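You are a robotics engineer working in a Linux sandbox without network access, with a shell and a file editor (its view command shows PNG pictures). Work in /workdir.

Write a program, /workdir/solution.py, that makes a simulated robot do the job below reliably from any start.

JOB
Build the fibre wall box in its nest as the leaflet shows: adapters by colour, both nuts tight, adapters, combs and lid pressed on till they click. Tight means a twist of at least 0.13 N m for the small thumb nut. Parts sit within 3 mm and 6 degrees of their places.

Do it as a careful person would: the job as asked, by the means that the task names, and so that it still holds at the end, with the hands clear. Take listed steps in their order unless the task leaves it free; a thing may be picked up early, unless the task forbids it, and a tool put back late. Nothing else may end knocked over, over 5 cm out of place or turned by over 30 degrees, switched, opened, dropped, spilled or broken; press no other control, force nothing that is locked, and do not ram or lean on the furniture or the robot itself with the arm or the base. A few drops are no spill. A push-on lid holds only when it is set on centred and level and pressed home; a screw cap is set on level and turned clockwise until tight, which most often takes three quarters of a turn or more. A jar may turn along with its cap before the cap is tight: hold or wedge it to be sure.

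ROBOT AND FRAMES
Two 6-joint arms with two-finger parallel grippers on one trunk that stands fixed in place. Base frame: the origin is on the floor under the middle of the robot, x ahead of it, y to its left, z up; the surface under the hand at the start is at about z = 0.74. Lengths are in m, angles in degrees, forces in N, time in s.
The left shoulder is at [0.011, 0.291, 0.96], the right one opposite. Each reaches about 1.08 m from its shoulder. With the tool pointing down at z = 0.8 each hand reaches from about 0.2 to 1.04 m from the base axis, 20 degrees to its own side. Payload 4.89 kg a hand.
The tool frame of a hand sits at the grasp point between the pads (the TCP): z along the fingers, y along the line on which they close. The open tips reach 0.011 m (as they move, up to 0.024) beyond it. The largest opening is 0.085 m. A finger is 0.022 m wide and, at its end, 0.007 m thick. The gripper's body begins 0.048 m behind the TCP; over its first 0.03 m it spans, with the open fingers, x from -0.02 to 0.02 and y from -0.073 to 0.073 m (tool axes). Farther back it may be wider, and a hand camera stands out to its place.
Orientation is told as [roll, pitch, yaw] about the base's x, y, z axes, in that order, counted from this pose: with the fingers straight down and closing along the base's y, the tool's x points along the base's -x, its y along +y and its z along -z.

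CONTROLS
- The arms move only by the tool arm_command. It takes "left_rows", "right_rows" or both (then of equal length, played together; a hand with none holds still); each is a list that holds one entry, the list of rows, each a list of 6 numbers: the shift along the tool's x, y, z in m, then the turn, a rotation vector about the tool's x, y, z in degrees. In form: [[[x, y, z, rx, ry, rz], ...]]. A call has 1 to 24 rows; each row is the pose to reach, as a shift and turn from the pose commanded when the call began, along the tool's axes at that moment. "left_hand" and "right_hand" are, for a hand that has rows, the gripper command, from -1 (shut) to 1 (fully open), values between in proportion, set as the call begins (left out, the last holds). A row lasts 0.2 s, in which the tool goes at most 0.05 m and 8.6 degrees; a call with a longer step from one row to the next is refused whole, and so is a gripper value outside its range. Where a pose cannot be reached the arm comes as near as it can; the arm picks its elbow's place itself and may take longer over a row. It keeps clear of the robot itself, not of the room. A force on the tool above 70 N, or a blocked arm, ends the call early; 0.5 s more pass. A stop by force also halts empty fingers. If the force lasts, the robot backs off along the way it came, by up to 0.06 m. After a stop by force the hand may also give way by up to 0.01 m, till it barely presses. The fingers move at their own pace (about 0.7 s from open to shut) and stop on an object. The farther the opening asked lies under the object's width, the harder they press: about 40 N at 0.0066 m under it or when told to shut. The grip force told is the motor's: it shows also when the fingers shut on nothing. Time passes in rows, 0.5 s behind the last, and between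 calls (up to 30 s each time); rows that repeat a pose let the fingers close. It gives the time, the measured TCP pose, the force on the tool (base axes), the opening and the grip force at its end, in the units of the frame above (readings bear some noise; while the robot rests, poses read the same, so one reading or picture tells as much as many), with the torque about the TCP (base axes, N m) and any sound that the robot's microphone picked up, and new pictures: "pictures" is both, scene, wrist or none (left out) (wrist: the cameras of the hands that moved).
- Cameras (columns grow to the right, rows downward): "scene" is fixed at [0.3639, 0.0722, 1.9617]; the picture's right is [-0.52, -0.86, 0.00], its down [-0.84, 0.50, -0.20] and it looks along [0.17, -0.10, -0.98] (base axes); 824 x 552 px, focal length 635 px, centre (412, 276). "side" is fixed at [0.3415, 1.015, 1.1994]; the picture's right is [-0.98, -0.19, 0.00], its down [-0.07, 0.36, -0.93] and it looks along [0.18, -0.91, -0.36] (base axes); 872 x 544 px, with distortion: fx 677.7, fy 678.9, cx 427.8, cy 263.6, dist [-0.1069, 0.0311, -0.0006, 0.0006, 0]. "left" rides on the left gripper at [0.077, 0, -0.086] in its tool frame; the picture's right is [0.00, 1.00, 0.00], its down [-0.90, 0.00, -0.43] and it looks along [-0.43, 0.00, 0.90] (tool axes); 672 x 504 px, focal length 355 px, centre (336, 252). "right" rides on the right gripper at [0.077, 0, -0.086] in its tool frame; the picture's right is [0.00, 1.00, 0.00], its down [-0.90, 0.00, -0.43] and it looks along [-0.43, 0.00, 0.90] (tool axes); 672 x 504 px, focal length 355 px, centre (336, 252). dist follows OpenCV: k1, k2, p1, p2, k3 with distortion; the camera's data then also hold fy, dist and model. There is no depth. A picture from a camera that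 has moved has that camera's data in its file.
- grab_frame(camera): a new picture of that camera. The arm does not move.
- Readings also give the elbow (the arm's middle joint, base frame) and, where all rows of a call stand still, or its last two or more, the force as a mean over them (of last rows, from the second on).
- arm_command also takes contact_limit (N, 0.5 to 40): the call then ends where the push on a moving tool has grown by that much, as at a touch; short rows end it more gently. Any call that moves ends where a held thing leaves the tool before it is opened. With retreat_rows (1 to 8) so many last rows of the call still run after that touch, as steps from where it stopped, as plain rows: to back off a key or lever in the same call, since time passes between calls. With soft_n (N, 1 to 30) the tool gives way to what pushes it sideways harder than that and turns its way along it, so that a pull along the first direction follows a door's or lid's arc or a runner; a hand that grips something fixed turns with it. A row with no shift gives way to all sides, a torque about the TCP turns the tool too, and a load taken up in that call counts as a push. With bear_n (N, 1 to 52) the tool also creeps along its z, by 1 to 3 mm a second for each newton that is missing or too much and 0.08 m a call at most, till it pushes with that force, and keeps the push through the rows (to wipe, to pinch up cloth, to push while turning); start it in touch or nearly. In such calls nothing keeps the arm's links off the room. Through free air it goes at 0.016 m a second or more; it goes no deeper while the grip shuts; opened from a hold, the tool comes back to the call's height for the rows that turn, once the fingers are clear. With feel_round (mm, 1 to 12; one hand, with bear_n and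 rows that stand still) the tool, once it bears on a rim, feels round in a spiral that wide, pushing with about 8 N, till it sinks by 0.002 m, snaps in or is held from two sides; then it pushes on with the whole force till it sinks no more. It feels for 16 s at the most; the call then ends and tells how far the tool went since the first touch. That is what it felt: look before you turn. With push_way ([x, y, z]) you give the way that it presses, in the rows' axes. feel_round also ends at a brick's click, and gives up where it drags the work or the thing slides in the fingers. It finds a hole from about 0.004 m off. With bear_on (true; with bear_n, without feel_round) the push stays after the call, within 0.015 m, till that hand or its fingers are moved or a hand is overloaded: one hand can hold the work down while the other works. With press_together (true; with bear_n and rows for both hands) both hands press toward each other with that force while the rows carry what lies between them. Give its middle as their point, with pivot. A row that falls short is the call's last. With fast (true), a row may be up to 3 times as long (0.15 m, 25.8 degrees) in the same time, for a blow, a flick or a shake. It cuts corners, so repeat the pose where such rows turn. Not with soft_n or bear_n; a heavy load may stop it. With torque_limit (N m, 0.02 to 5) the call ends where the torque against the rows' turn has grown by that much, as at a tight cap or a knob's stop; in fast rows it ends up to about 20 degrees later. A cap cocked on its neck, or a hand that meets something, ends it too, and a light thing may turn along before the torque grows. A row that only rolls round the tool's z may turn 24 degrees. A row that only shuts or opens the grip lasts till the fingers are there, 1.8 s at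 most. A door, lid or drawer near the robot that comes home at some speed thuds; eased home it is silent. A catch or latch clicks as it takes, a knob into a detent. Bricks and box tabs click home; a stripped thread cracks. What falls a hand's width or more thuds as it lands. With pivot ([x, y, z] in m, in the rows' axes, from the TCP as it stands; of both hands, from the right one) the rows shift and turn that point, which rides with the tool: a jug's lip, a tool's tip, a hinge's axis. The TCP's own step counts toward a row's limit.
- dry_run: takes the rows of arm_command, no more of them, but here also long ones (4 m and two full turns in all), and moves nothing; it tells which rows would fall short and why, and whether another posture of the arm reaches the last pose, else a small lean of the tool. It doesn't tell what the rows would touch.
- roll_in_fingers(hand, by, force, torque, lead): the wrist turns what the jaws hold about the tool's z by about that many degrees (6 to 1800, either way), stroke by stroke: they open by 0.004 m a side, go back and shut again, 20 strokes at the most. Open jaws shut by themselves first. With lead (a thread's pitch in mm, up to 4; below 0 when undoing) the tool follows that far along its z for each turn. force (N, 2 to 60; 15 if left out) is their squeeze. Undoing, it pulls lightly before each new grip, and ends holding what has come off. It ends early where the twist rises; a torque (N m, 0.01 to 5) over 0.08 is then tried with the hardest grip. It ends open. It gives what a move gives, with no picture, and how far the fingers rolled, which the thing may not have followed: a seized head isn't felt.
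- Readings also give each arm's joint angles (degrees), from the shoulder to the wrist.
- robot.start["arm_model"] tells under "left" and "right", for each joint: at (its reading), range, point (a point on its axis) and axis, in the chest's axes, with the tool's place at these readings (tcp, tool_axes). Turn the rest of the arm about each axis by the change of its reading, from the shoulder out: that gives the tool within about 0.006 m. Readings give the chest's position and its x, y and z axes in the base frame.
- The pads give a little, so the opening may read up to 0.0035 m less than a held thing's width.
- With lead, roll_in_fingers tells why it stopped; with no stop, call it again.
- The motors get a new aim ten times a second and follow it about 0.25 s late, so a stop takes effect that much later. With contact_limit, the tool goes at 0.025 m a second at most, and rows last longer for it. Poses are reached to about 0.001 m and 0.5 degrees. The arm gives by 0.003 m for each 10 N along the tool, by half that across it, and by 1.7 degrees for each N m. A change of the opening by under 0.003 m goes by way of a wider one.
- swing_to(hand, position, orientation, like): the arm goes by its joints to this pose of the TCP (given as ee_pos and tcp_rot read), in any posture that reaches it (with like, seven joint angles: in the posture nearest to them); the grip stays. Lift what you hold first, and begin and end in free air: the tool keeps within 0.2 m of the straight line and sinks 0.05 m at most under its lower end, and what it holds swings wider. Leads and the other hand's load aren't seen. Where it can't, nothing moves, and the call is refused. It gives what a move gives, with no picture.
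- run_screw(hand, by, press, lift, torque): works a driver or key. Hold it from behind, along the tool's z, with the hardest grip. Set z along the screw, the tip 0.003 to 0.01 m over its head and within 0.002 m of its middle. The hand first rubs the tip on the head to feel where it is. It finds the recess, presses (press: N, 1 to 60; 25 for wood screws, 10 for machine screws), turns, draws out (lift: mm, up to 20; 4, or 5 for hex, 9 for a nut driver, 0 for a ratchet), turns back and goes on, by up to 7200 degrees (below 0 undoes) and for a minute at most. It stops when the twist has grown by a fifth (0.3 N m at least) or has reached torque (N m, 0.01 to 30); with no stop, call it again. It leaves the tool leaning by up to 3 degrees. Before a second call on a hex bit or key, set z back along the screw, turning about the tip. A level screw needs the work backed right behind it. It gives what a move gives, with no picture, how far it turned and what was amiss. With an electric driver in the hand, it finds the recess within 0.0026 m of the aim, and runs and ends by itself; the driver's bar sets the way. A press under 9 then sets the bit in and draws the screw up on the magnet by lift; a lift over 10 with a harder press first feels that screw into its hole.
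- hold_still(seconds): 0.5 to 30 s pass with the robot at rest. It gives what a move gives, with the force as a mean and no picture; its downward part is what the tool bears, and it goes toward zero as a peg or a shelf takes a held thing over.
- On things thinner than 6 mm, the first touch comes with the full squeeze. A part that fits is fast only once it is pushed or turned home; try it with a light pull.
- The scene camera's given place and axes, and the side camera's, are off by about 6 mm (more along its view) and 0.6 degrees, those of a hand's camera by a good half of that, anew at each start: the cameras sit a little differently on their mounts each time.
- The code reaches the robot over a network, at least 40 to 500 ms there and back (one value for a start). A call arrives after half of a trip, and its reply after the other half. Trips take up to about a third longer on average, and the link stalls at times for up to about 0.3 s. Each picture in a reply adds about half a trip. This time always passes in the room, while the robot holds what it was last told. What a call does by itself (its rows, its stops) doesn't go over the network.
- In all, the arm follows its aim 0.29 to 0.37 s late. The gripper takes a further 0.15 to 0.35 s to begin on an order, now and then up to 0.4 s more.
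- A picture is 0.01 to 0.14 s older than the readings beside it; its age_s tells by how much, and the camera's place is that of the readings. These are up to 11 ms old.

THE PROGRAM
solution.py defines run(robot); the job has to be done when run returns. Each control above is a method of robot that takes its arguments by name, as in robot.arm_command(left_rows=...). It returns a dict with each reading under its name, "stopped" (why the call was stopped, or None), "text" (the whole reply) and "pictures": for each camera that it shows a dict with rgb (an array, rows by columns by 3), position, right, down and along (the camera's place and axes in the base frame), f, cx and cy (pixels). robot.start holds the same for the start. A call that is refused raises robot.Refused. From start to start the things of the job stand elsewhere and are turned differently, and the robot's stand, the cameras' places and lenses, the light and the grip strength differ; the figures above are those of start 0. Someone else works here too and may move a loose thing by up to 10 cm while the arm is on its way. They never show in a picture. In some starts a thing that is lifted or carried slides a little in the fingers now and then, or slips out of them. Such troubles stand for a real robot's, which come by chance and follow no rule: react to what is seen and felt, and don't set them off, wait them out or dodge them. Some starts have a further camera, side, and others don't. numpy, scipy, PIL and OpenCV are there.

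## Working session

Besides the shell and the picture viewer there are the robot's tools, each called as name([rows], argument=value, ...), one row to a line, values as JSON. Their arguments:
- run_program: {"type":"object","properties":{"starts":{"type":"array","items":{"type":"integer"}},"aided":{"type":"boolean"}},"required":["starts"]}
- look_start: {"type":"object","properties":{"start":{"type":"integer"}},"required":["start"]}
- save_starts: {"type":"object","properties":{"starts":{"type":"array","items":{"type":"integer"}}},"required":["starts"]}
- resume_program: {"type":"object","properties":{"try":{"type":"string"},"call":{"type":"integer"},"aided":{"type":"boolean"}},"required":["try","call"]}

Start 0 reads:
t: 0.0
left_ee_pos: [0.5533, 0.0882, 1.0798]
left_tcp_rot: [0.0, 0.0, 0.0]
left_wrist_force: [-0.7, 0.1, -0.4]
left_torque: [-0.02, 0.0, -0.01]
left_grip_width: 0.0852
left_grip_force: 0.1
left_joint angles: [20.9, 12.3, 0.0, 85.5, 97.8, 90.0, 20.9]
left_elbow: [0.1424, 0.3835, 1.3762]
right_ee_pos: [0.5346, -0.337, 1.055]
right_tcp_rot: [0.0, 0.0, 0.0]
right_wrist_force: [1.1, -0.9, 0.1]
right_torque: [0.03, -0.04, 0.01]
right_grip_width: 0.0852
right_grip_force: 0.2
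right_joint angles: [-6.2, -2.6, 0.0, 105.5, 102.9, 90.0, -6.2]
right_elbow: [0.0416, -0.4125, 1.3838]
chest position: [-0.0, 0.0, 0.96]
chest axes: [[1.0, 0.0, 0.0], [0.0, 1.0, 0.0], [0.0, 0.0, 1.0]]
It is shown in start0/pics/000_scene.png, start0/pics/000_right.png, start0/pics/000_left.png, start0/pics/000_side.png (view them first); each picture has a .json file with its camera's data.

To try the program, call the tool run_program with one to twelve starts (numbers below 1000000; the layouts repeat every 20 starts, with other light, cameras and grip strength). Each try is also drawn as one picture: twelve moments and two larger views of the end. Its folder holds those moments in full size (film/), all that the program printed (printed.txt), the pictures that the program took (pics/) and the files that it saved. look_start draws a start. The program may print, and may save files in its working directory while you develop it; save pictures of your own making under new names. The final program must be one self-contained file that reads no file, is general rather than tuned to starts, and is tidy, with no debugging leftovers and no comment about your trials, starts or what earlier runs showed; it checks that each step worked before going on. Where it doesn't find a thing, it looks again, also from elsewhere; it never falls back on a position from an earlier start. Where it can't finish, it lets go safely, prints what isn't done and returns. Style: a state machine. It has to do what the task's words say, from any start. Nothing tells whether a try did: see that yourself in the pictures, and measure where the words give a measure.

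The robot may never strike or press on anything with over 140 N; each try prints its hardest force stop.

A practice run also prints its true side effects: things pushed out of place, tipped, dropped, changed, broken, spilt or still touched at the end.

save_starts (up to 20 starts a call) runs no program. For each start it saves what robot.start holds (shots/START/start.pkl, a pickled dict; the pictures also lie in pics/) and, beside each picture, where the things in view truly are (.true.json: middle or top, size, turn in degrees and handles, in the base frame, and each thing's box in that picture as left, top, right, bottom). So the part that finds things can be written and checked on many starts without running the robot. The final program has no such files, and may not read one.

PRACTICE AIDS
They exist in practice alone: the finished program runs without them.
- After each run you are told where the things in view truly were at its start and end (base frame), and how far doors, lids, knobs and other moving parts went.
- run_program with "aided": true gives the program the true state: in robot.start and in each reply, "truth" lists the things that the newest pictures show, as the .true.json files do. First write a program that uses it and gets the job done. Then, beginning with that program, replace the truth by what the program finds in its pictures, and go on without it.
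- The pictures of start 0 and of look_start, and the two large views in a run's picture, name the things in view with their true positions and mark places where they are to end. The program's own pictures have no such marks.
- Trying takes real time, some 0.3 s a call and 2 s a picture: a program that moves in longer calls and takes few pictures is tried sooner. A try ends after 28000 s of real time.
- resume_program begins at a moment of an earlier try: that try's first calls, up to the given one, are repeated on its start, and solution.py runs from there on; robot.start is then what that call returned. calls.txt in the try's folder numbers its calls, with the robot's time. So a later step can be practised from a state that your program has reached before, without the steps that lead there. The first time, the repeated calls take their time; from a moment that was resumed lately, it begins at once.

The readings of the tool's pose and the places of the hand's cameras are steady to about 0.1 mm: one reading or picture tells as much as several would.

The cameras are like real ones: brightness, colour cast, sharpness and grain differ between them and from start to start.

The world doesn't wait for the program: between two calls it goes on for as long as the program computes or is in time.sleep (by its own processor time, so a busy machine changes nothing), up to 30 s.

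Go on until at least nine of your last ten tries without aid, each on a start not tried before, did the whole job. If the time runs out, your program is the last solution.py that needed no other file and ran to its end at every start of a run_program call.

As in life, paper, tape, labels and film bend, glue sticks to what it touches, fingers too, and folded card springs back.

```bash
cd /workdir; ls -laR . | head -50; cat start0/pics/*.json; nproc; free -g; python3 -V
```

```text
.:
total 16
drwxr-xr-x  4 agent agent 4096 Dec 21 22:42 .
drwxr-xr-x 22 root  root  4096 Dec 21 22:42 ..
drwxr-xr-x  2 agent agent 4096 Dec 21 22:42 pics
drwxr-xr-x  3 agent agent 4096 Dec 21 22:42 start0

./pics:
total 8
drwxr-xr-x 2 agent agent 4096 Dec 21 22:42 .
drwxr-xr-x 4 agent agent 4096 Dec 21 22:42 ..

./start0:
total 12
drwxr-xr-x 3 agent agent 4096 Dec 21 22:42 .
drwxr-xr-x 4 agent agent 4096 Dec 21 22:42 ..
drwxr-xr-x 2 agent agent 4096 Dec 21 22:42 pics

./start0/pics:
total 1912
drwxr-xr-x 2 agent agent   4096 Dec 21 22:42 .
drwxr-xr-x 3 agent agent   4096 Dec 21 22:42 ..
-rw-r--r-- 1 agent agent    193 Jan  1  1970 000_left.json
-rw-r--r-- 1 agent agent 427413 Jan  1  1970 000_left.png
-rw-r--r-- 1 agent agent    196 Jan  1  1970 000_right.json
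-rw-r--r-- 1 agent agent 388771 Jan  1  1970 000_right.png
-rw-r--r-- 1 agent agent    199 Jan  1  1970 000_scene.json
-rw-r--r-- 1 agent agent 573036 Jan  1  1970 000_scene.png
-rw-r--r-- 1 agent agent    273 Jan  1  1970 000_side.json
-rw-r--r-- 1 agent agent 538960 Jan  1  1970 000_side.png
{"position": [0.4766, 0.088, 1.1661], "right": [-0.0005, 1.0, 0.0009], "down": [0.9027, 0.0001, 0.4303], "along": [0.4303, 0.001, -0.9027], "f": 355.3, "cx": 336.0, "cy": 252.0, "age_s": 0.034}{"position": [0.4578, -0.3367, 1.1411], "right": [-0.0006, 1.0, 0.0011], "down": [0.9027, 0.0001, 0.4303], "along": [0.4303, 0.0013, -0.9027], "f": 355.3, "cx": 336.0, "cy": 252.0, "age_s": 0.048}{"position": [0.3639, 0.0722, 1.9617], "right": [-0.5151, -0.8571, 0.0], "down": [-0.8395, 0.5045, -0.2017], "along": [0.1729, -0.1039, -0.9794], "f": 634.7, "cx": 412.0, "cy": 276.0, "age_s": 0.097}{"position": [0.3415, 1.015, 1.1994], "right": [-0.9818, -0.19, 0.0], "down": [-0.069, 0.3566, -0.9317], "along": [0.177, -0.9147, -0.3632], "f": 677.7, "cx": 427.8, "cy": 263.6, "fy": 678.9, "dist": [-0.1069, 0.0311, -0.0006, 0.0006, 0], "model": "radial", "age_s": 0.068}2
               total        used        free      shared  buff/cache   available
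Mem:               3           0           3           0           0           3
Swap:              0           0           0
Python 3.13.15
```

View /workdir/start0/pics/000_scene.png

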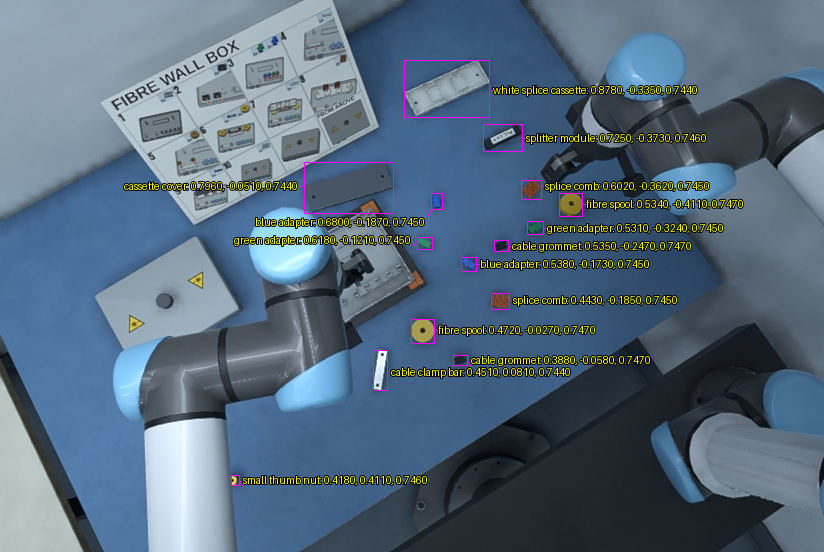

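View /workdir/start0/pics/000_right.png

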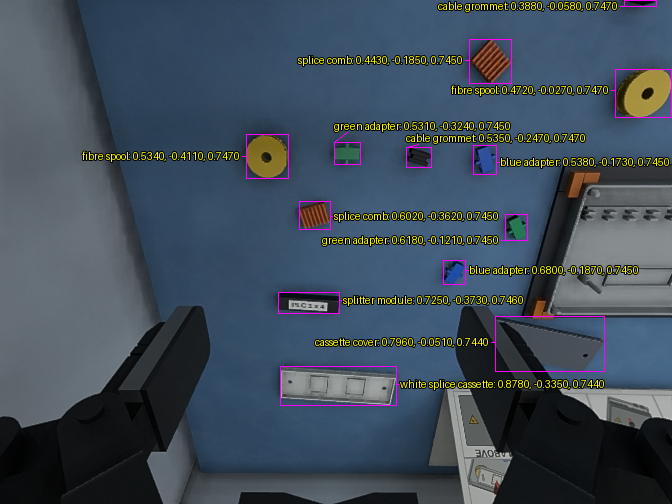

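View /workdir/start0/pics/000_left.png

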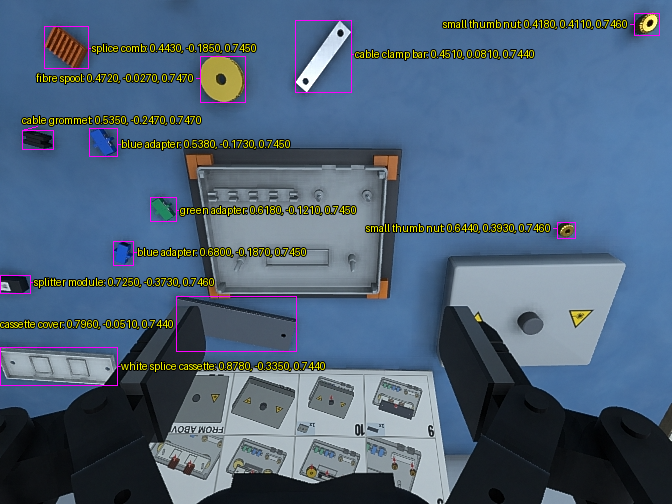

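View /workdir/start0/pics/000_side.png

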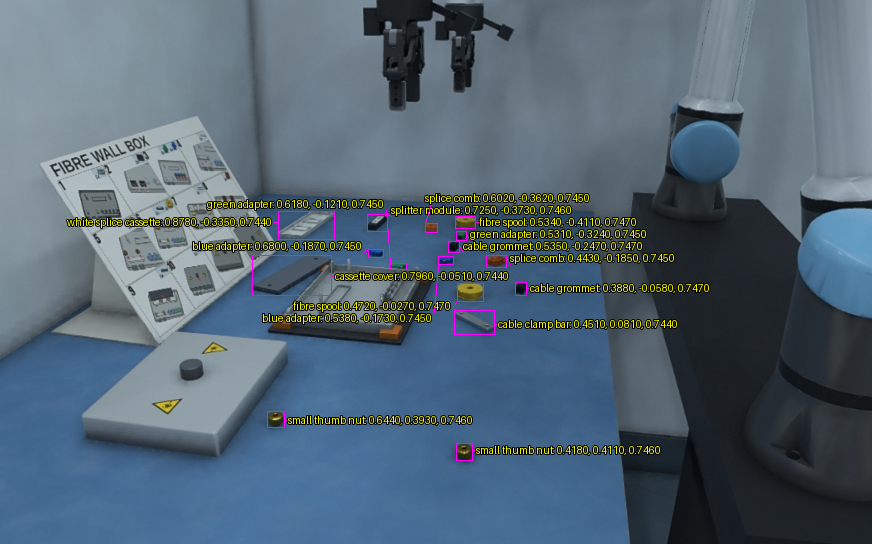

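save_starts(starts=[0,1,2,3,4,5,6,7,8,9,10,11,12,13,14,15,16,17,18,19])

```text
shots/0: start.pkl, pics/000_scene.true.json, pics/000_right.true.json, pics/000_left.true.json, pics/000_side.true.json
shots/1: start.pkl, pics/000_scene.true.json, pics/000_right.true.json, pics/000_left.true.json, pics/000_side.true.json
shots/2: start.pkl, pics/000_scene.true.json, pics/000_right.true.json, pics/000_left.true.json, pics/000_side.true.json
shots/3: start.pkl, pics/000_scene.true.json, pics/000_right.true.json, pics/000_left.true.json, pics/000_side.true.json
shots/4: start.pkl, pics/000_scene.true.json, pics/000_right.true.json, pics/000_left.true.json, pics/000_side.true.json
shots/5: start.pkl, pics/000_scene.true.json, pics/000_right.true.json, pics/000_left.true.json, pics/000_side.true.json
shots/6: start.pkl, pics/000_scene.true.json, pics/000_right.true.json, pics/000_left.true.json, pics/000_side.true.json
shots/7: start.pkl, pics/000_scene.true.json, pics/000_right.true.json, pics/000_left.true.json, pics/000_side.true.json
shots/8: start.pkl, pics/000_scene.true.json, pics/000_right.true.json, pics/000_left.true.json, pics/000_side.true.json
shots/9: start.pkl, pics/000_scene.true.json, pics/000_right.true.json, pics/000_left.true.json, pics/000_side.true.json
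shots/10: start.pkl, pics/000_scene.true.json, pics/000_right.true.json, pics/000_left.true.json, pics/000_side.true.json
shots/11: start.pkl, pics/000_scene.true.json, pics/000_right.true.json, pics/000_left.true.json, pics/000_side.true.json
shots/12: start.pkl, pics/000_scene.true.json, pics/000_right.true.json, pics/000_left.true.json, pics/000_side.true.json
shots/13: start.pkl, pics/000_scene.true.json, pics/000_right.true.json, pics/000_left.true.json, pics/000_side.true.json
shots/14: start.pkl, pics/000_scene.true.json, pics/000_right.true.json, pics/000_left.true.json, pics/000_side.true.json
shots/15: start.pkl, pics/000_scene.true.json, pics/000_right.true.json, pics/000_left.true.json, pics/000_side.true.json
shots/16: start.pkl, pics/000_scene.true.json, pics/000_right.true.json, pics/000_left.true.json, pics/000_side.true.json
shots/17: start.pkl, pics/000_scene.true.json, pics/000_right.true.json, pics/000_left.true.json, pics/000_side.true.json
shots/18: start.pkl, pics/000_scene.true.json, pics/000_right.true.json, pics/000_left.true.json, pics/000_side.true.json
shots/19: start.pkl, pics/000_scene.true.json, pics/000_right.true.json, pics/000_left.true.json, pics/000_side.true.json
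```

```bash
cd /workdir; ls -la shots/0 shots/0/pics; cat shots/0/pics/000_left.true.json; echo; cat shots/0/pics/000_scene.true.json; python3 -c "
import pickle
d=pickle.load(open('shots/0/start.pkl','rb'))
for k,v in d.items():
    if k=='pictures':
        for c,p in v.items(): print(c,{a:(b if a!='rgb' else b.shape) for a,b in p.items()})
    else: print(k,repr(v))
"; pip list 2>/dev/null
```

```text
shots/0:
total 4724
drwxr-xr-x  3 agent agent    4096 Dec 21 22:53 .
drwxr-xr-x 22 agent agent    4096 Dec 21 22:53 ..
drwxr-xr-x  2 agent agent    4096 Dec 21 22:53 pics
-rw-r--r--  1 agent agent 4824869 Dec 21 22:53 start.pkl

shots/0/pics:
total 1904
drwxr-xr-x 2 agent agent   4096 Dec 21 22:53 .
drwxr-xr-x 3 agent agent   4096 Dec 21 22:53 ..
-rw-r--r-- 1 agent agent    193 Jan  1  1970 000_left.json
-rw-r--r-- 1 agent agent 419543 Jan  1  1970 000_left.png
-rw-r--r-- 1 agent agent   2692 Jan  1  1970 000_left.true.json
-rw-r--r-- 1 agent agent    196 Jan  1  1970 000_right.json
-rw-r--r-- 1 agent agent 380226 Jan  1  1970 000_right.png
-rw-r--r-- 1 agent agent   2731 Jan  1  1970 000_right.true.json
-rw-r--r-- 1 agent agent    199 Jan  1  1970 000_scene.json
-rw-r--r-- 1 agent agent 567417 Jan  1  1970 000_scene.png
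-rw-r--r-- 1 agent agent   2795 Jan  1  1970 000_scene.true.json
-rw-r--r-- 1 agent agent    273 Jan  1  1970 000_side.json
-rw-r--r-- 1 agent agent 536000 Jan  1  1970 000_side.png
-rw-r--r-- 1 agent agent   2825 Jan  1  1970 000_side.true.json
{"time_s": 0.0, "things": [{"name": "cable grommet", "centre": [0.388, -0.058, 0.747], "size": [0.022, 0.013, 0.014], "yaw": 78.0, "tilt": 0, "foot_top_z": [0.74, 0.754]}, {"name": "cable grommet", "centre": [0.535, -0.247, 0.747], "size": [0.022, 0.013, 0.014], "yaw": -106.0, "tilt": 0, "foot_top_z": [0.74, 0.754], "box": [22, 130, 53, 149]}, {"name": "fibre spool", "centre": [0.472, -0.027, 0.747], "size": [0.044, 0.044, 0.014], "yaw": 103.0, "tilt": 0, "foot_top_z": [0.74, 0.754], "box": [200, 56, 245, 102]}, {"name": "fibre spool", "centre": [0.534, -0.411, 0.747], "size": [0.044, 0.044, 0.014], "yaw": 31.0, "tilt": 0, "foot_top_z": [0.74, 0.754]}, {"name": "splitter module", "centre": [0.725, -0.373, 0.746], "size": [0.08, 0.02, 0.013], "yaw": 86.0, "tilt": 0, "foot_top_z": [0.74, 0.753], "box": [0, 275, 30, 293]}, {"name": "cable clamp bar", "centre": [0.451, 0.081, 0.744], "size": [0.074, 0.016, 0.008], "yaw": 140.0, "tilt": 0, "foot_top_z": [0.74, 0.748], "box": [295, 20, 351, 92]}, {"name": "white splice cassette", "centre": [0.878, -0.335, 0.744], "size": [0.17, 0.056, 0.009], "yaw": -95.0, "tilt": 0, "foot_top_z": [0.74, 0.749], "box": [0, 347, 117, 385]}, {"name": "cassette cover", "centre": [0.796, -0.051, 0.744], "size": [0.17, 0.056, 0.009], "yaw": -104.0, "tilt": 0, "foot_top_z": [0.74, 0.749], "box": [176, 296, 296, 351]}, {"name": "blue adapter", "centre": [0.68, -0.187, 0.745], "size": [0.022, 0.027, 0.009], "yaw": -114.0, "tilt": 0, "foot_top_z": [0.74, 0.749], "box": [113, 241, 133, 265]}, {"name": "blue adapter",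 "centre": [0.538, -0.173, 0.745], "size": [0.022, 0.027, 0.009], "yaw": 112.0, "tilt": 0, "foot_top_z": [0.74, 0.749], "box": [89, 128, 117, 156]}, {"name": "green adapter", "centre": [0.531, -0.324, 0.745], "size": [0.022, 0.027, 0.009], "yaw": 179.0, "tilt": 0, "foot_top_z": [0.74, 0.749]}, {"name": "green adapter", "centre": [0.618, -0.121, 0.745], "size": [0.022, 0.027, 0.009], "yaw": -59.0, "tilt": 0, "foot_top_z": [0.74, 0.749], "box": [150, 197, 176, 221]}, {"name": "small thumb nut", "centre": [0.644, 0.393, 0.746], "size": [0.018, 0.018, 0.012], "yaw": -126.0, "tilt": 0, "foot_top_z": [0.74, 0.752], "box": [557, 222, 575, 238]}, {"name": "small thumb nut", "centre": [0.418, 0.411, 0.746], "size": [0.018, 0.018, 0.012], "yaw": 50.0, "tilt": 0, "foot_top_z": [0.74, 0.752], "box": [634, 13, 659, 35]}, {"name": "splice comb", "centre": [0.443, -0.185, 0.745], "size": [0.024, 0.03, 0.011], "yaw": -41.0, "tilt": 0, "foot_top_z": [0.74, 0.751], "box": [44, 26, 88, 68]}, {"name": "splice comb", "centre": [0.602, -0.362, 0.745], "size": [0.024, 0.03, 0.011], "yaw": -165.0, "tilt": 0, "foot_top_z": [0.74, 0.751]}]}
{"time_s": 0.0, "things": [{"name": "cable grommet", "centre": [0.388, -0.058, 0.747], "size": [0.022, 0.013, 0.014], "yaw": 78.0, "tilt": 0, "foot_top_z": [0.74, 0.754], "box": [453, 355, 467, 365]}, {"name": "cable grommet", "centre": [0.535, -0.247, 0.747], "size": [0.022, 0.013, 0.014], "yaw": -106.0, "tilt": 0, "foot_top_z": [0.74, 0.754], "box": [494, 240, 508, 251]}, {"name": "fibre spool", "centre": [0.472, -0.027, 0.747], "size": [0.044, 0.044, 0.014], "yaw": 103.0, "tilt": 0, "foot_top_z": [0.74, 0.754], "box": [411, 319, 434, 343]}, {"name": "fibre spool", "centre": [0.534, -0.411, 0.747], "size": [0.044, 0.044, 0.014], "yaw": 31.0, "tilt": 0, "foot_top_z":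 [0.74, 0.754], "box": [559, 193, 582, 216]}, {"name": "splitter module", "centre": [0.725, -0.373, 0.746], "size": [0.08, 0.02, 0.013], "yaw": 86.0, "tilt": 0, "foot_top_z": [0.74, 0.753], "box": [483, 124, 522, 151]}, {"name": "cable clamp bar", "centre": [0.451, 0.081, 0.744], "size": [0.074, 0.016, 0.008], "yaw": 140.0, "tilt": 0, "foot_top_z": [0.74, 0.748], "box": [373, 350, 387, 390]}, {"name": "white splice cassette", "centre": [0.878, -0.335, 0.744], "size": [0.17, 0.056, 0.009], "yaw": -95.0, "tilt": 0, "foot_top_z": [0.74, 0.749], "box": [404, 60, 489, 117]}, {"name": "cassette cover", "centre": [0.796, -0.051, 0.744], "size": [0.17, 0.056, 0.009], "yaw": -104.0, "tilt": 0, "foot_top_z": [0.74, 0.749], "box": [304, 162, 393, 213]}, {"name": "blue adapter", "centre": [0.68, -0.187, 0.745], "size": [0.022, 0.027, 0.009], "yaw": -114.0, "tilt": 0, "foot_top_z": [0.74, 0.749], "box": [431, 193, 442, 209]}, {"name": "blue adapter", "centre": [0.538, -0.173, 0.745], "size": [0.022, 0.027, 0.009], "yaw": 112.0, "tilt": 0, "foot_top_z": [0.74, 0.749], "box": [461, 257, 476, 271]}, {"name": "green adapter", "centre": [0.531, -0.324, 0.745], "size": [0.022, 0.027, 0.009], "yaw": 179.0, "tilt": 0, "foot_top_z": [0.74, 0.749], "box": [527, 221, 543, 234]}, {"name": "green adapter", "centre": [0.618, -0.121, 0.745], "size": [0.022, 0.027, 0.009], "yaw": -59.0, "tilt": 0, "foot_top_z": [0.74, 0.749], "box": [417, 237, 432, 249]}, {"name": "small thumb nut", "centre": [0.644, 0.393, 0.746], "size": [0.018, 0.018, 0.012], "yaw": -126.0, "tilt": 0, "foot_top_z": [0.74, 0.752]}, {"name": "small thumb nut", "centre": [0.418, 0.411, 0.746], "size": [0.018, 0.018, 0.012], "yaw": 50.0, "tilt": 0, "foot_top_z": [0.74, 0.752], "box": [231, 475, 239, 485]}, {"name": "splice comb", "centre":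 [0.443, -0.185, 0.745], "size": [0.024, 0.03, 0.011], "yaw": -41.0, "tilt": 0, "foot_top_z": [0.74, 0.751], "box": [491, 293, 509, 309]}, {"name": "splice comb", "centre": [0.602, -0.362, 0.745], "size": [0.024, 0.03, 0.011], "yaw": -165.0, "tilt": 0, "foot_top_z": [0.74, 0.751], "box": [521, 180, 541, 199]}]}stopped None
text 't: 0.0\nleft_ee_pos: [0.5533, 0.0882, 1.0798]\nleft_tcp_rot: [0.0, 0.0, 0.0]\nleft_wrist_force: [-0.7, 0.1, -0.4]\nleft_torque: [-0.02, 0.0, -0.01]\nleft_grip_width: 0.0852\nleft_grip_force: 0.1\nleft_joint angles: [20.9, 12.3, 0.0, 85.5, 97.8, 90.0, 20.9]\nleft_elbow: [0.1424, 0.3835, 1.3762]\nright_ee_pos: [0.5346, -0.337, 1.055]\nright_tcp_rot: [0.0, 0.0, 0.0]\nright_wrist_force: [1.1, -0.9, 0.1]\nright_torque: [0.03, -0.04, 0.01]\nright_grip_width: 0.0852\nright_grip_force: 0.2\nright_joint angles: [-6.2, -2.6, 0.0, 105.5, 102.9, 90.0, -6.2]\nright_elbow: [0.0416, -0.4125, 1.3838]\nchest position: [-0.0, 0.0, 0.96]\nchest axes: [[1.0, 0.0, 0.0], [0.0, 1.0, 0.0], [0.0, 0.0, 1.0]]'
t 0.0
left_ee_pos [0.5533, 0.0882, 1.0798]
left_tcp_rot [0.0, 0.0, 0.0]
left_wrist_force [-0.7, 0.1, -0.4]
left_torque [-0.02, 0.0, -0.01]
left_grip_width 0.0852
left_grip_force 0.1
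left_joint angles [20.9, 12.3, 0.0, 85.5, 97.8, 90.0, 20.9]
left_elbow [0.1424, 0.3835, 1.3762]
right_ee_pos [0.5346, -0.337, 1.055]
right_tcp_rot [0.0, 0.0, 0.0]
right_wrist_force [1.1, -0.9, 0.1]
right_torque [0.03, -0.04, 0.01]
right_grip_width 0.0852
right_grip_force 0.2
right_joint angles [-6.2, -2.6, 0.0, 105.5, 102.9, 90.0, -6.2]
right_elbow [0.0416, -0.4125, 1.3838]
chest position [-0.0, 0.0, 0.96]
chest axes [[1.0, 0.0, 0.0], [0.0, 1.0, 0.0], [0.0, 0.0, 1.0]]
scene {'position': array([0.3639, 0.0722, 1.9617]), 'right': array([-0.5151, -0.8571,  0.    ]), 'down': array([-0.8395,  0.5045, -0.2017]), 'along': array([ 0.1729, -0.1039, -0.9794]), 'f': 634.7, 'cx': 412.0, 'cy': 276.0, 'age_s': 0.097, 'rgb': (552, 824, 3)}
right {'position': array([ 0.4578, -0.3367,  1.1411]), 'right': array([-6.0e-04,  1.0e+00,  1.1e-03]), 'down': array([9.027e-01, 1.000e-04, 4.303e-01]), 'along': array([ 0.4303,  0.0013, -0.9027]), 'f': 355.3, 'cx': 336.0, 'cy': 252.0, 'age_s': 0.048, 'rgb': (504, 672, 3)}
left {'position': array([0.4766, 0.088 , 1.1661]), 'right': array([-5.e-04,  1.e+00,  9.e-04]), 'down': array([9.027e-01, 1.000e-04, 4.303e-01]), 'along': array([ 0.4303,  0.001 , -0.9027]), 'f': 355.3, 'cx': 336.0, 'cy': 252.0, 'age_s': 0.034, 'rgb': (504, 672, 3)}
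side {'position': array([0.3415, 1.015 , 1.1994]), 'right': array([-0.9818, -0.19  ,  0.    ]), 'down': array([-0.069 ,  0.3566, -0.9317]), 'along': array([ 0.177 , -0.9147, -0.3632]), 'f': 677.7, 'cx': 427.8, 'cy': 263.6, 'fy': 678.9, 'dist': array([-0.1069,  0.0311, -0.0006,  0.0006,  0.    ]), 'model': 'radial', 'age_s': 0.068, 'rgb': (544, 872, 3)}
arm_model {'left': {'at': [20.86, 12.32, 0.0, 85.48, 97.8, 89.99, 20.86], 'range': [[-170.0, 170.0], [-95.0, 112.0], [0.0, 0.0], [2.0, 164.0], [-66.0, 273.0], [-170.0, 170.0], [-175.0, 175.0]], 'point': [[0.06, 0.42, 0.0], [0.0109, 0.291, 0.0], [0.0109, 0.291, 0.0], [0.1423, 0.3812, 0.4152], [0.5052, 0.2429, 0.362], [0.46, 0.1242, 0.362], [0.5534, 0.0886, 0.262]], 'axis': [[0.0, 0.0, -1.0], [0.3561, 0.9345, 0.0], [0.0, 0.0, 0.0], [0.3561, 0.9345, 0.0], [-0.3561, -0.9345, 0.0], [0.9345, -0.3561, -0.0001], [0.0001, 0.0002, 1.0]], 'slides': [False, False, False, False, False, False, False], 'tcp': [0.5534, 0.0885, 0.1199], 'tool_axes': [[-1.0, 0.0, 0.0001], [0.0, 1.0, -0.0002], [-0.0001, -0.0002, -1.0]]}, 'right': {'at': [-6.22, -2.61, 0.0, 105.51, 102.9, 90.0, -6.22], 'range': [[-170.0, 170.0], [-95.0, 112.0], [0.0, 0.0], [2.0, 164.0], [-66.0, 273.0], [-170.0, 170.0], [-175.0, 175.0]], 'point': [[0.06, -0.42, 0.0], [0.0749, -0.2828, 0.0], [0.0749, -0.2828, 0.0], [0.0415, -0.4109, 0.4246], [0.4214, -0.4523, 0.337], [0.4351, -0.3261, 0.337], [0.5345, -0.3369, 0.237]], 'axis': [[0.0, 0.0, 1.0], [0.1083, 0.9941, 0.0], [0.0, 0.0, 0.0], [0.1083, 0.9941, 0.0], [-0.1083, -0.9941, 0.0], [-0.9941, 0.1083, 0.0], [0.0, 0.0, -1.0]], 'slides': [False, False, False, False, False, False, False], 'tcp': [0.5345, -0.3369, 0.095], 'tool_axes': [[-1.0, 0.0, 0.0], [0.0, 1.0, 0.0], [0.0, 0.0, -1.0]]}}
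```

```bash
cd /workdir; python3 -c "
import numpy,scipy,cv2,PIL; print(numpy.__version__,scipy.__version__,cv2.__version__,PIL.__version__)
"; python3 -c "import matplotlib" ; python3 -c "import numba"; python3 -c "import torch"; python3 -c "import sklearn"; which gcc g++ cc
mkdir -p v; python3 -c "
import cv2,numpy as np
for g in range(4):
    ims=[cv2.imread(f'shots/{i}/pics/000_scene.png') for i in range(g*5,g*5+5)]
    print([i.shape for i in ims])
    ims=[cv2.resize(i,(824,552)) for i in ims]
    ims.append(np.zeros_like(ims[0]))
    cv2.imwrite(f'v/m{g}.png',np.vstack([np.hstack(ims[0:2]),np.hstack(ims[2:4]),np.hstack(ims[4:6])]))
"
```

```text
2.3.5 1.16.1 4.12.0 12.3.0
[(552, 824, 3), (552, 824, 3), (552, 824, 3), (552, 824, 3), (552, 824, 3)]
[(552, 824, 3), (552, 824, 3), (552, 824, 3), (552, 824, 3), (552, 824, 3)]
[(552, 824, 3), (552, 824, 3), (552, 824, 3), (552, 824, 3), (552, 824, 3)]
[(552, 824, 3), (552, 824, 3), (552, 824, 3), (552, 824, 3), (552, 824, 3)]Traceback (most recent call last):
  File "<string>", line 1, in <module>
    import matplotlib
ModuleNotFoundError: No module named 'matplotlib'
Traceback (most recent call last):
  File "<string>", line 1, in <module>
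    import numba
ModuleNotFoundError: No module named 'numba'
Traceback (most recent call last):
  File "<string>", line 1, in <module>
    import torch
ModuleNotFoundError: No module named 'torch'
Traceback (most recent call last):
  File "<string>", line 1, in <module>
    import sklearn
ModuleNotFoundError: No module named 'sklearn'
which: no gcc in (/usr/local/sbin:/usr/local/bin:/usr/sbin:/usr/bin:/sbin:/bin)
which: no g++ in (/usr/local/sbin:/usr/local/bin:/usr/sbin:/usr/bin:/sbin:/bin)
which: no cc in (/usr/local/sbin:/usr/local/bin:/usr/sbin:/usr/bin:/sbin:/bin)
```

View /workdir/v/m0.png

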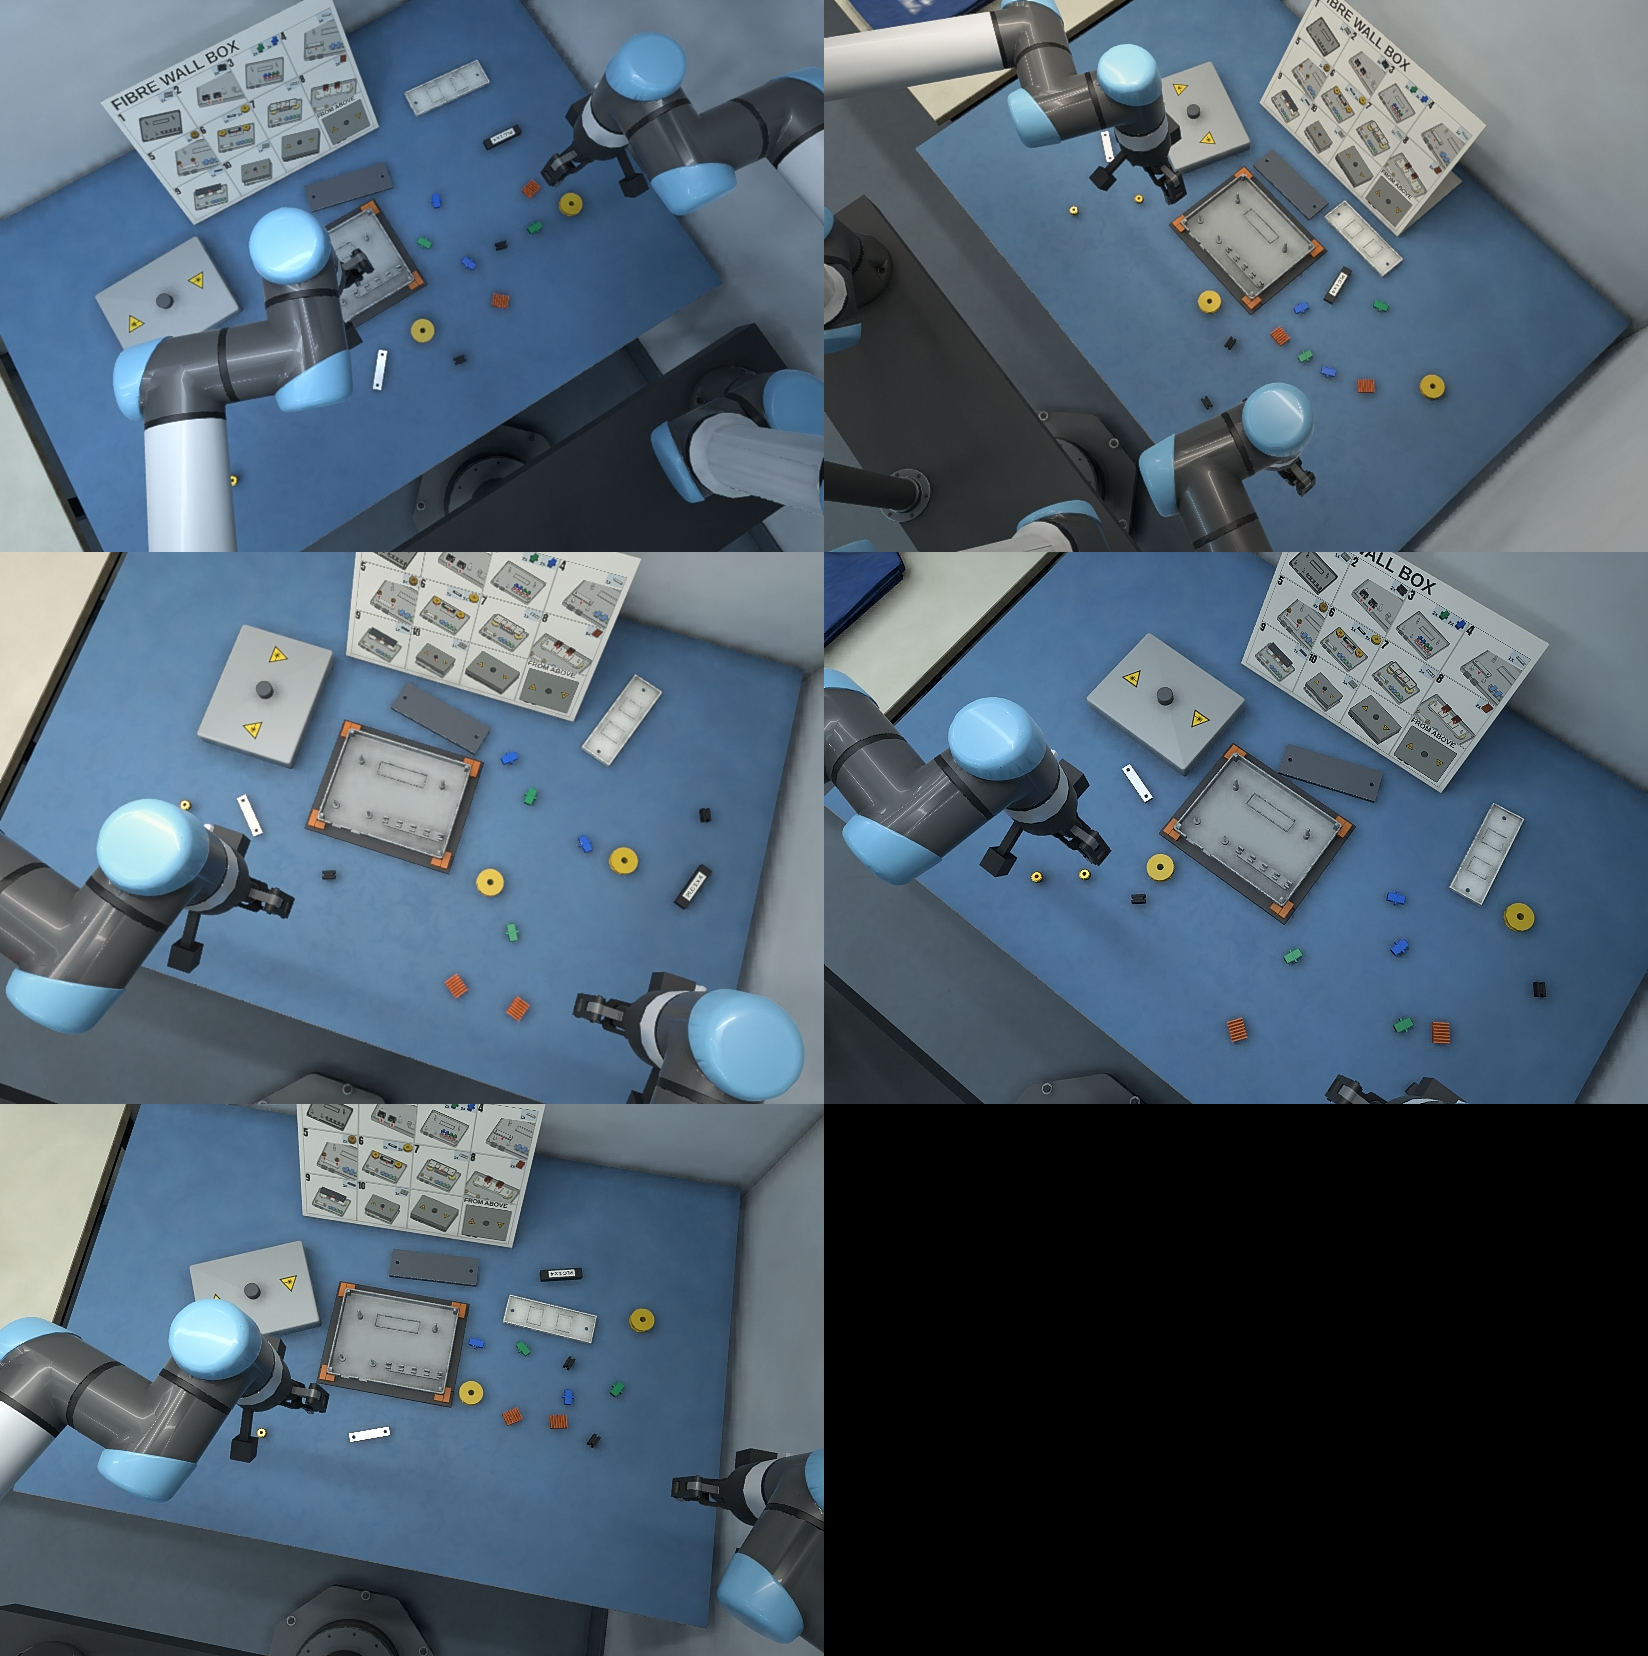

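```bash
cd /workdir; python3 -c "
import json,glob,collections,numpy as np,pickle
D=collections.defaultdict(list)
for i in range(20):
    seen={}
    for f in glob.glob(f'shots/{i}/pics/*.true.json'):
        for t in json.load(open(f))['things']:
            seen[(t['name'],tuple(t['centre']))]=t
    d=pickle.load(open(f'shots/{i}/start.pkl','rb'))
    print(i,len(seen),d['left_ee_pos'],d['right_ee_pos'],d['left_tcp_rot'],d['right_tcp_rot'],d['chest position'],{c:(round(p['f'],1),p['rgb'].shape[:2], 'dist' in p) for c,p in d['pictures'].items()})
    for t in seen.values(): D[t['name']].append(t['centre']+[t['yaw']]+t['size']+[t['foot_top_z'][0]])
for k,v in D.items():
    v=np.array(v); print(k,len(v),'\n  ',v.min(0),'\n  ',v.max(0))
    if len(v)<=20: print(sorted(v[:,3]))
"
```

```text
0 16 [0.5533, 0.0882, 1.0798] [0.5346, -0.337, 1.055] [0.0, 0.0, 0.0] [0.0, 0.0, 0.0] [-0.0, 0.0, 0.96] {'scene': (634.7, (552, 824), False), 'right': (355.3, (504, 672), False), 'left': (355.3, (504, 672), False), 'side': (677.7, (544, 872), True)}
1 16 [0.5568, 0.0648, 1.0779] [0.4133, -0.3791, 1.0744] [0.0, 0.0, 0.0] [0.0, -0.1, 0.0] [0.0001, 0.0002, 0.9601] {'scene': (758.3, (552, 824), False), 'right': (355.3, (504, 672), False), 'left': (355.3, (504, 672), False), 'side': (668.0, (544, 872), True)}
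2 16 [0.5408, 0.1476, 1.0669] [0.5389, -0.3286, 1.0663] [0.0, 0.0, 0.0] [0.0, 0.0, 0.0] [-0.0001, -0.0001, 0.9599] {'scene': (687.3, (552, 824), False), 'right': (355.3, (504, 672), False), 'left': (355.3, (504, 672), False), 'side': (654.4, (544, 872), True)}
3 16 [0.5253, 0.1963, 0.9941] [0.471, -0.304, 1.0873] [0.0, 0.0, 0.0] [0.0, 0.0, 0.0] [-0.0001, -0.0, 0.96] {'scene': (699.5, (552, 824), False), 'right': (355.3, (504, 672), False), 'left': (355.3, (504, 672), False), 'side': (677.7, (544, 872), True)}
4 16 [0.5506, 0.1054, 1.0515] [0.5326, -0.5038, 1.0087] [0.0, 0.0, 0.1] [0.0, 0.0, 0.0] [0.0002, -0.0002, 0.9601] {'scene': (627.7, (552, 824), False), 'right': (355.3, (504, 672), False), 'left': (355.3, (504, 672), False), 'side': (677.7, (544, 872), True)}
5 16 [0.6265, 0.1542, 0.9849] [0.6624, -0.4355, 0.9833] [0.0, 0.0, 0.0] [0.0, 0.0, 0.0] [-0.0002, -0.0, 0.96] {'scene': (679.8, (552, 824), False), 'right': (355.3, (504, 672), False), 'left': (355.3, (504, 672), False), 'side': (677.7, (544, 872), True)}
6 16 [0.6234, 0.227, 1.0691] [0.5713, -0.2622, 1.0364] [0.0, 0.0, 0.0] [0.0, 0.0, 0.0] [-0.0, -0.0001, 0.96] {'scene': (671.1, (552, 824), False), 'right': (355.3, (504, 672), False), 'left': (355.3, (504, 672), False), 'side': (655.3, (544, 872), True)}
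7 16 [0.5561, 0.069, 1.0748] [0.489, -0.3466, 0.9903] [0.0, 0.0, 0.0] [0.0, 0.0, 0.0] [-0.0001, -0.0, 0.9601] {'scene': (630.5, (552, 824), False), 'right': (355.3, (504, 672), False), 'left': (355.3, (504, 672), False), 'side': (677.7, (544, 872), True)}
8 16 [0.6551, 0.1637, 0.9895] [0.518, -0.2948, 1.0606] [0.0, 0.0, 0.0] [0.0, 0.0, 0.0] [0.0001, 0.0001, 0.96] {'scene': (758.3, (552, 824), False), 'right': (355.3, (504, 672), False), 'left': (355.3, (504, 672), False), 'side': (677.7, (544, 872), True)}
9 16 [0.5568, 0.0626, 1.0282] [0.585, -0.442, 1.0796] [0.0, 0.0, 0.0] [0.0, 0.0, 0.0] [0.0001, 0.0001, 0.96] {'scene': (758.3, (552, 824), False), 'right': (355.3, (504, 672), False), 'left': (355.3, (504, 672), False), 'side': (655.9, (544, 872), True)}
10 16 [0.6551, 0.1376, 1.0225] [0.453, -0.3301, 1.0538] [0.0, 0.0, 0.0] [0.0, 0.0, 0.0] [0.0, 0.0, 0.96] {'scene': (607.5, (552, 824), False), 'right': (355.3, (504, 672), False), 'left': (355.3, (504, 672), False), 'side': (647.1, (544, 872), True)}
11 16 [0.5605, -0.0087, 1.0606] [0.4175, -0.4355, 1.0141] [0.0, 0.0, 0.0] [0.0, 0.0, 0.0] [0.0001, 0.0001, 0.9601] {'scene': (697.0, (552, 824), False), 'right': (355.3, (504, 672), False), 'left': (355.3, (504, 672), False), 'side': (677.7, (544, 872), True)}
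12 16 [0.6375, 0.1424, 1.0442] [0.5413, -0.4351, 0.9839] [0.0, 0.0, 0.0] [0.0, 0.0, 0.0] [0.0001, -0.0001, 0.9601] {'scene': (664.4, (552, 824), False), 'right': (355.3, (504, 672), False), 'left': (355.3, (504, 672), False), 'side': (579.3, (544, 872), True)}
13 16 [0.6427, 0.0754, 0.9843] [0.6623, -0.4326, 1.0576] [0.0, 0.0, 0.0] [0.0, 0.0, 0.0] [-0.0001, -0.0, 0.9599] {'scene': (758.3, (552, 824), False), 'right': (355.3, (504, 672), False), 'left': (355.3, (504, 672), False), 'side': (669.1, (544, 872), True)}
14 16 [0.5508, 0.1047, 1.0754] [0.5536, -0.3436, 1.0301] [0.0, 0.0, 0.0] [0.0, 0.0, 0.0] [0.0001, 0.0, 0.96] {'scene': (627.5, (552, 824), False), 'right': (355.3, (504, 672), False), 'left': (355.3, (504, 672), False), 'side': (677.7, (544, 872), True)}
15 16 [0.5464, 0.1257, 1.0733] [0.7034, -0.3698, 1.0365] [0.0, 0.0, 0.1] [-0.1, 0.0, 0.1] [-0.0, -0.0001, 0.96] {'scene': (706.7, (552, 824), False), 'right': (355.3, (504, 672), False), 'left': (355.3, (504, 672), False), 'side': (677.7, (544, 872), True)}
16 16 [0.5456, 0.1292, 1.0599] [0.5458, -0.2875, 1.009] [0.0, 0.0, 0.0] [0.0, 0.0, 0.0] [-0.0001, 0.0, 0.9599] {'scene': (754.6, (552, 824), False), 'right': (355.3, (504, 672), False), 'left': (355.3, (504, 672), False), 'side': (677.7, (544, 872), True)}
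17 16 [0.6092, 0.1663, 1.0497] [0.5956, -0.3708, 1.0378] [0.0, 0.0, 0.0] [-0.2, -0.1, 0.1] [0.0001, -0.0, 0.9601] {'scene': (690.9, (552, 824), False), 'right': (355.3, (504, 672), False), 'left': (355.3, (504, 672), False), 'side': (638.9, (544, 872), True)}
18 16 [0.557, 0.0639, 1.0566] [0.5942, -0.407, 1.0807] [0.0, 0.0, 0.0] [0.0, 0.0, 0.0] [0.0001, 0.0001, 0.96] {'scene': (615.3, (552, 824), False), 'right': (355.3, (504, 672), False), 'left': (355.3, (504, 672), False), 'side': (677.7, (544, 872), True)}
19 16 [0.5515, 0.0996, 1.086] [0.5774, -0.4331, 1.0319] [0.0, 0.0, 0.0] [0.0, 0.0, 0.0] [-0.0, 0.0, 0.96] {'scene': (581.8, (552, 824), False), 'right': (355.3, (504, 672), False), 'left': (355.3, (504, 672), False), 'side': (677.7, (544, 872), True)}
cable grommet 40 
   [ 3.88e-01 -4.66e-01  7.47e-01 -1.66e+02  2.20e-02  1.30e-02  1.40e-02
  7.40e-01] 
   [9.65e-01 1.29e-01 7.47e-01 1.79e+02 2.20e-02 1.30e-02 1.40e-02 7.40e-01]
fibre spool 40 
   [ 4.71e-01 -4.63e-01  7.47e-01 -1.75e+02  4.40e-02  4.40e-02  1.40e-02
  7.40e-01] 
   [9.95e-01 1.33e-01 7.47e-01 1.76e+02 4.40e-02 4.40e-02 1.40e-02 7.40e-01]
splitter module 20 
   [ 4.85e-01 -5.20e-01  7.46e-01 -1.63e+02  8.00e-02  2.00e-02  1.30e-02
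  7.40e-01] 
   [ 9.41e-01 -5.50e-02  7.46e-01  1.09e+02  8.00e-02  2.00e-02  1.30e-02
  7.40e-01]
[np.float64(-163.0), np.float64(-156.0), np.float64(-109.0), np.float64(-87.0), np.float64(-71.0), np.float64(-62.0), np.float64(-51.0), np.float64(-33.0), np.float64(-24.0), np.float64(-20.0), np.float64(-16.0), np.float64(-6.0), np.float64(-6.0), np.float64(17.0), np.float64(21.0), np.float64(41.0), np.float64(77.0), np.float64(86.0), np.float64(104.0), np.float64(109.0)]
cable clamp bar 20 
   [ 3.89e-01 -1.11e-01  7.44e-01 -1.41e+02  7.40e-02  1.60e-02  8.00e-03
  7.40e-01] 
   [7.98e-01 5.04e-01 7.44e-01 1.78e+02 7.40e-02 1.60e-02 8.00e-03 7.40e-01]
[np.float64(-141.0), np.float64(-136.0), np.float64(-117.0), np.float64(-109.0), np.float64(-69.0), np.float64(-56.0), np.float64(-35.0), np.float64(0.0), np.float64(9.0), np.float64(14.0), np.float64(33.0), np.float64(64.0), np.float64(85.0), np.float64(112.0), np.float64(119.0), np.float64(119.0), np.float64(134.0), np.float64(140.0), np.float64(155.0), np.float64(178.0)]
white splice cassette 20 
   [ 8.11e-01 -4.04e-01  7.44e-01 -1.78e+02  1.70e-01  5.60e-02  9.00e-03
  7.40e-01] 
   [ 1.049e+00 -1.150e-01  7.440e-01  1.790e+02  1.700e-01  5.600e-02
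  9.000e-03  7.400e-01]
[np.float64(-178.0), np.float64(-174.0), np.float64(-104.0), np.float64(-95.0), np.float64(-94.0), np.float64(-92.0), np.float64(-91.0), np.float64(-90.0), np.float64(-88.0), np.float64(-35.0), np.float64(-9.0), np.float64(17.0), np.float64(25.0), np.float64(49.0), np.float64(89.0), np.float64(92.0), np.float64(121.0), np.float64(161.0), np.float64(162.0), np.float64(179.0)]
cassette cover 20 
   [ 7.96e-01 -1.88e-01  7.44e-01 -1.04e+02  1.70e-01  5.60e-02  9.00e-03
  7.40e-01] 
   [9.60e-01 1.19e-01 7.44e-01 1.08e+02 1.70e-01 5.60e-02 9.00e-03 7.40e-01]
[np.float64(-104.0), np.float64(-102.0), np.float64(-99.0), np.float64(-99.0), np.float64(-92.0), np.float64(-92.0), np.float64(-91.0), np.float64(-91.0), np.float64(-89.0), np.float64(-88.0), np.float64(-87.0), np.float64(-87.0), np.float64(-86.0), np.float64(-80.0), np.float64(-77.0), np.float64(-66.0), np.float64(81.0), np.float64(85.0), np.float64(95.0), np.float64(108.0)]
blue adapter 40 
   [ 5.38e-01 -3.42e-01  7.45e-01 -1.76e+02  2.20e-02  2.70e-02  9.00e-03
  7.40e-01] 
   [ 9.20e-01 -4.90e-02  7.45e-01  1.76e+02  2.20e-02  2.70e-02  9.00e-03
  7.40e-01]
green adapter 40 
   [ 5.31e-01 -4.57e-01  7.45e-01 -1.75e+02  2.20e-02  2.70e-02  9.00e-03
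  7.40e-01] 
   [ 8.66e-01 -9.70e-02  7.45e-01  1.79e+02  2.20e-02  2.70e-02  9.00e-03
  7.40e-01]
small thumb nut 40 
   [ 4.18e-01  1.40e-01  7.46e-01 -1.78e+02  1.80e-02  1.80e-02  1.20e-02
  7.40e-01] 
   [7.22e-01 4.72e-01 7.46e-01 1.77e+02 1.80e-02 1.80e-02 1.20e-02 7.40e-01]
splice comb 40 
   [ 4.43e-01 -4.35e-01  7.45e-01 -1.73e+02  2.40e-02  3.00e-02  1.10e-02
  7.40e-01] 
   [ 7.09e-01 -1.18e-01  7.45e-01  1.77e+02  2.40e-02  3.00e-02  1.10e-02
  7.40e-01]
```

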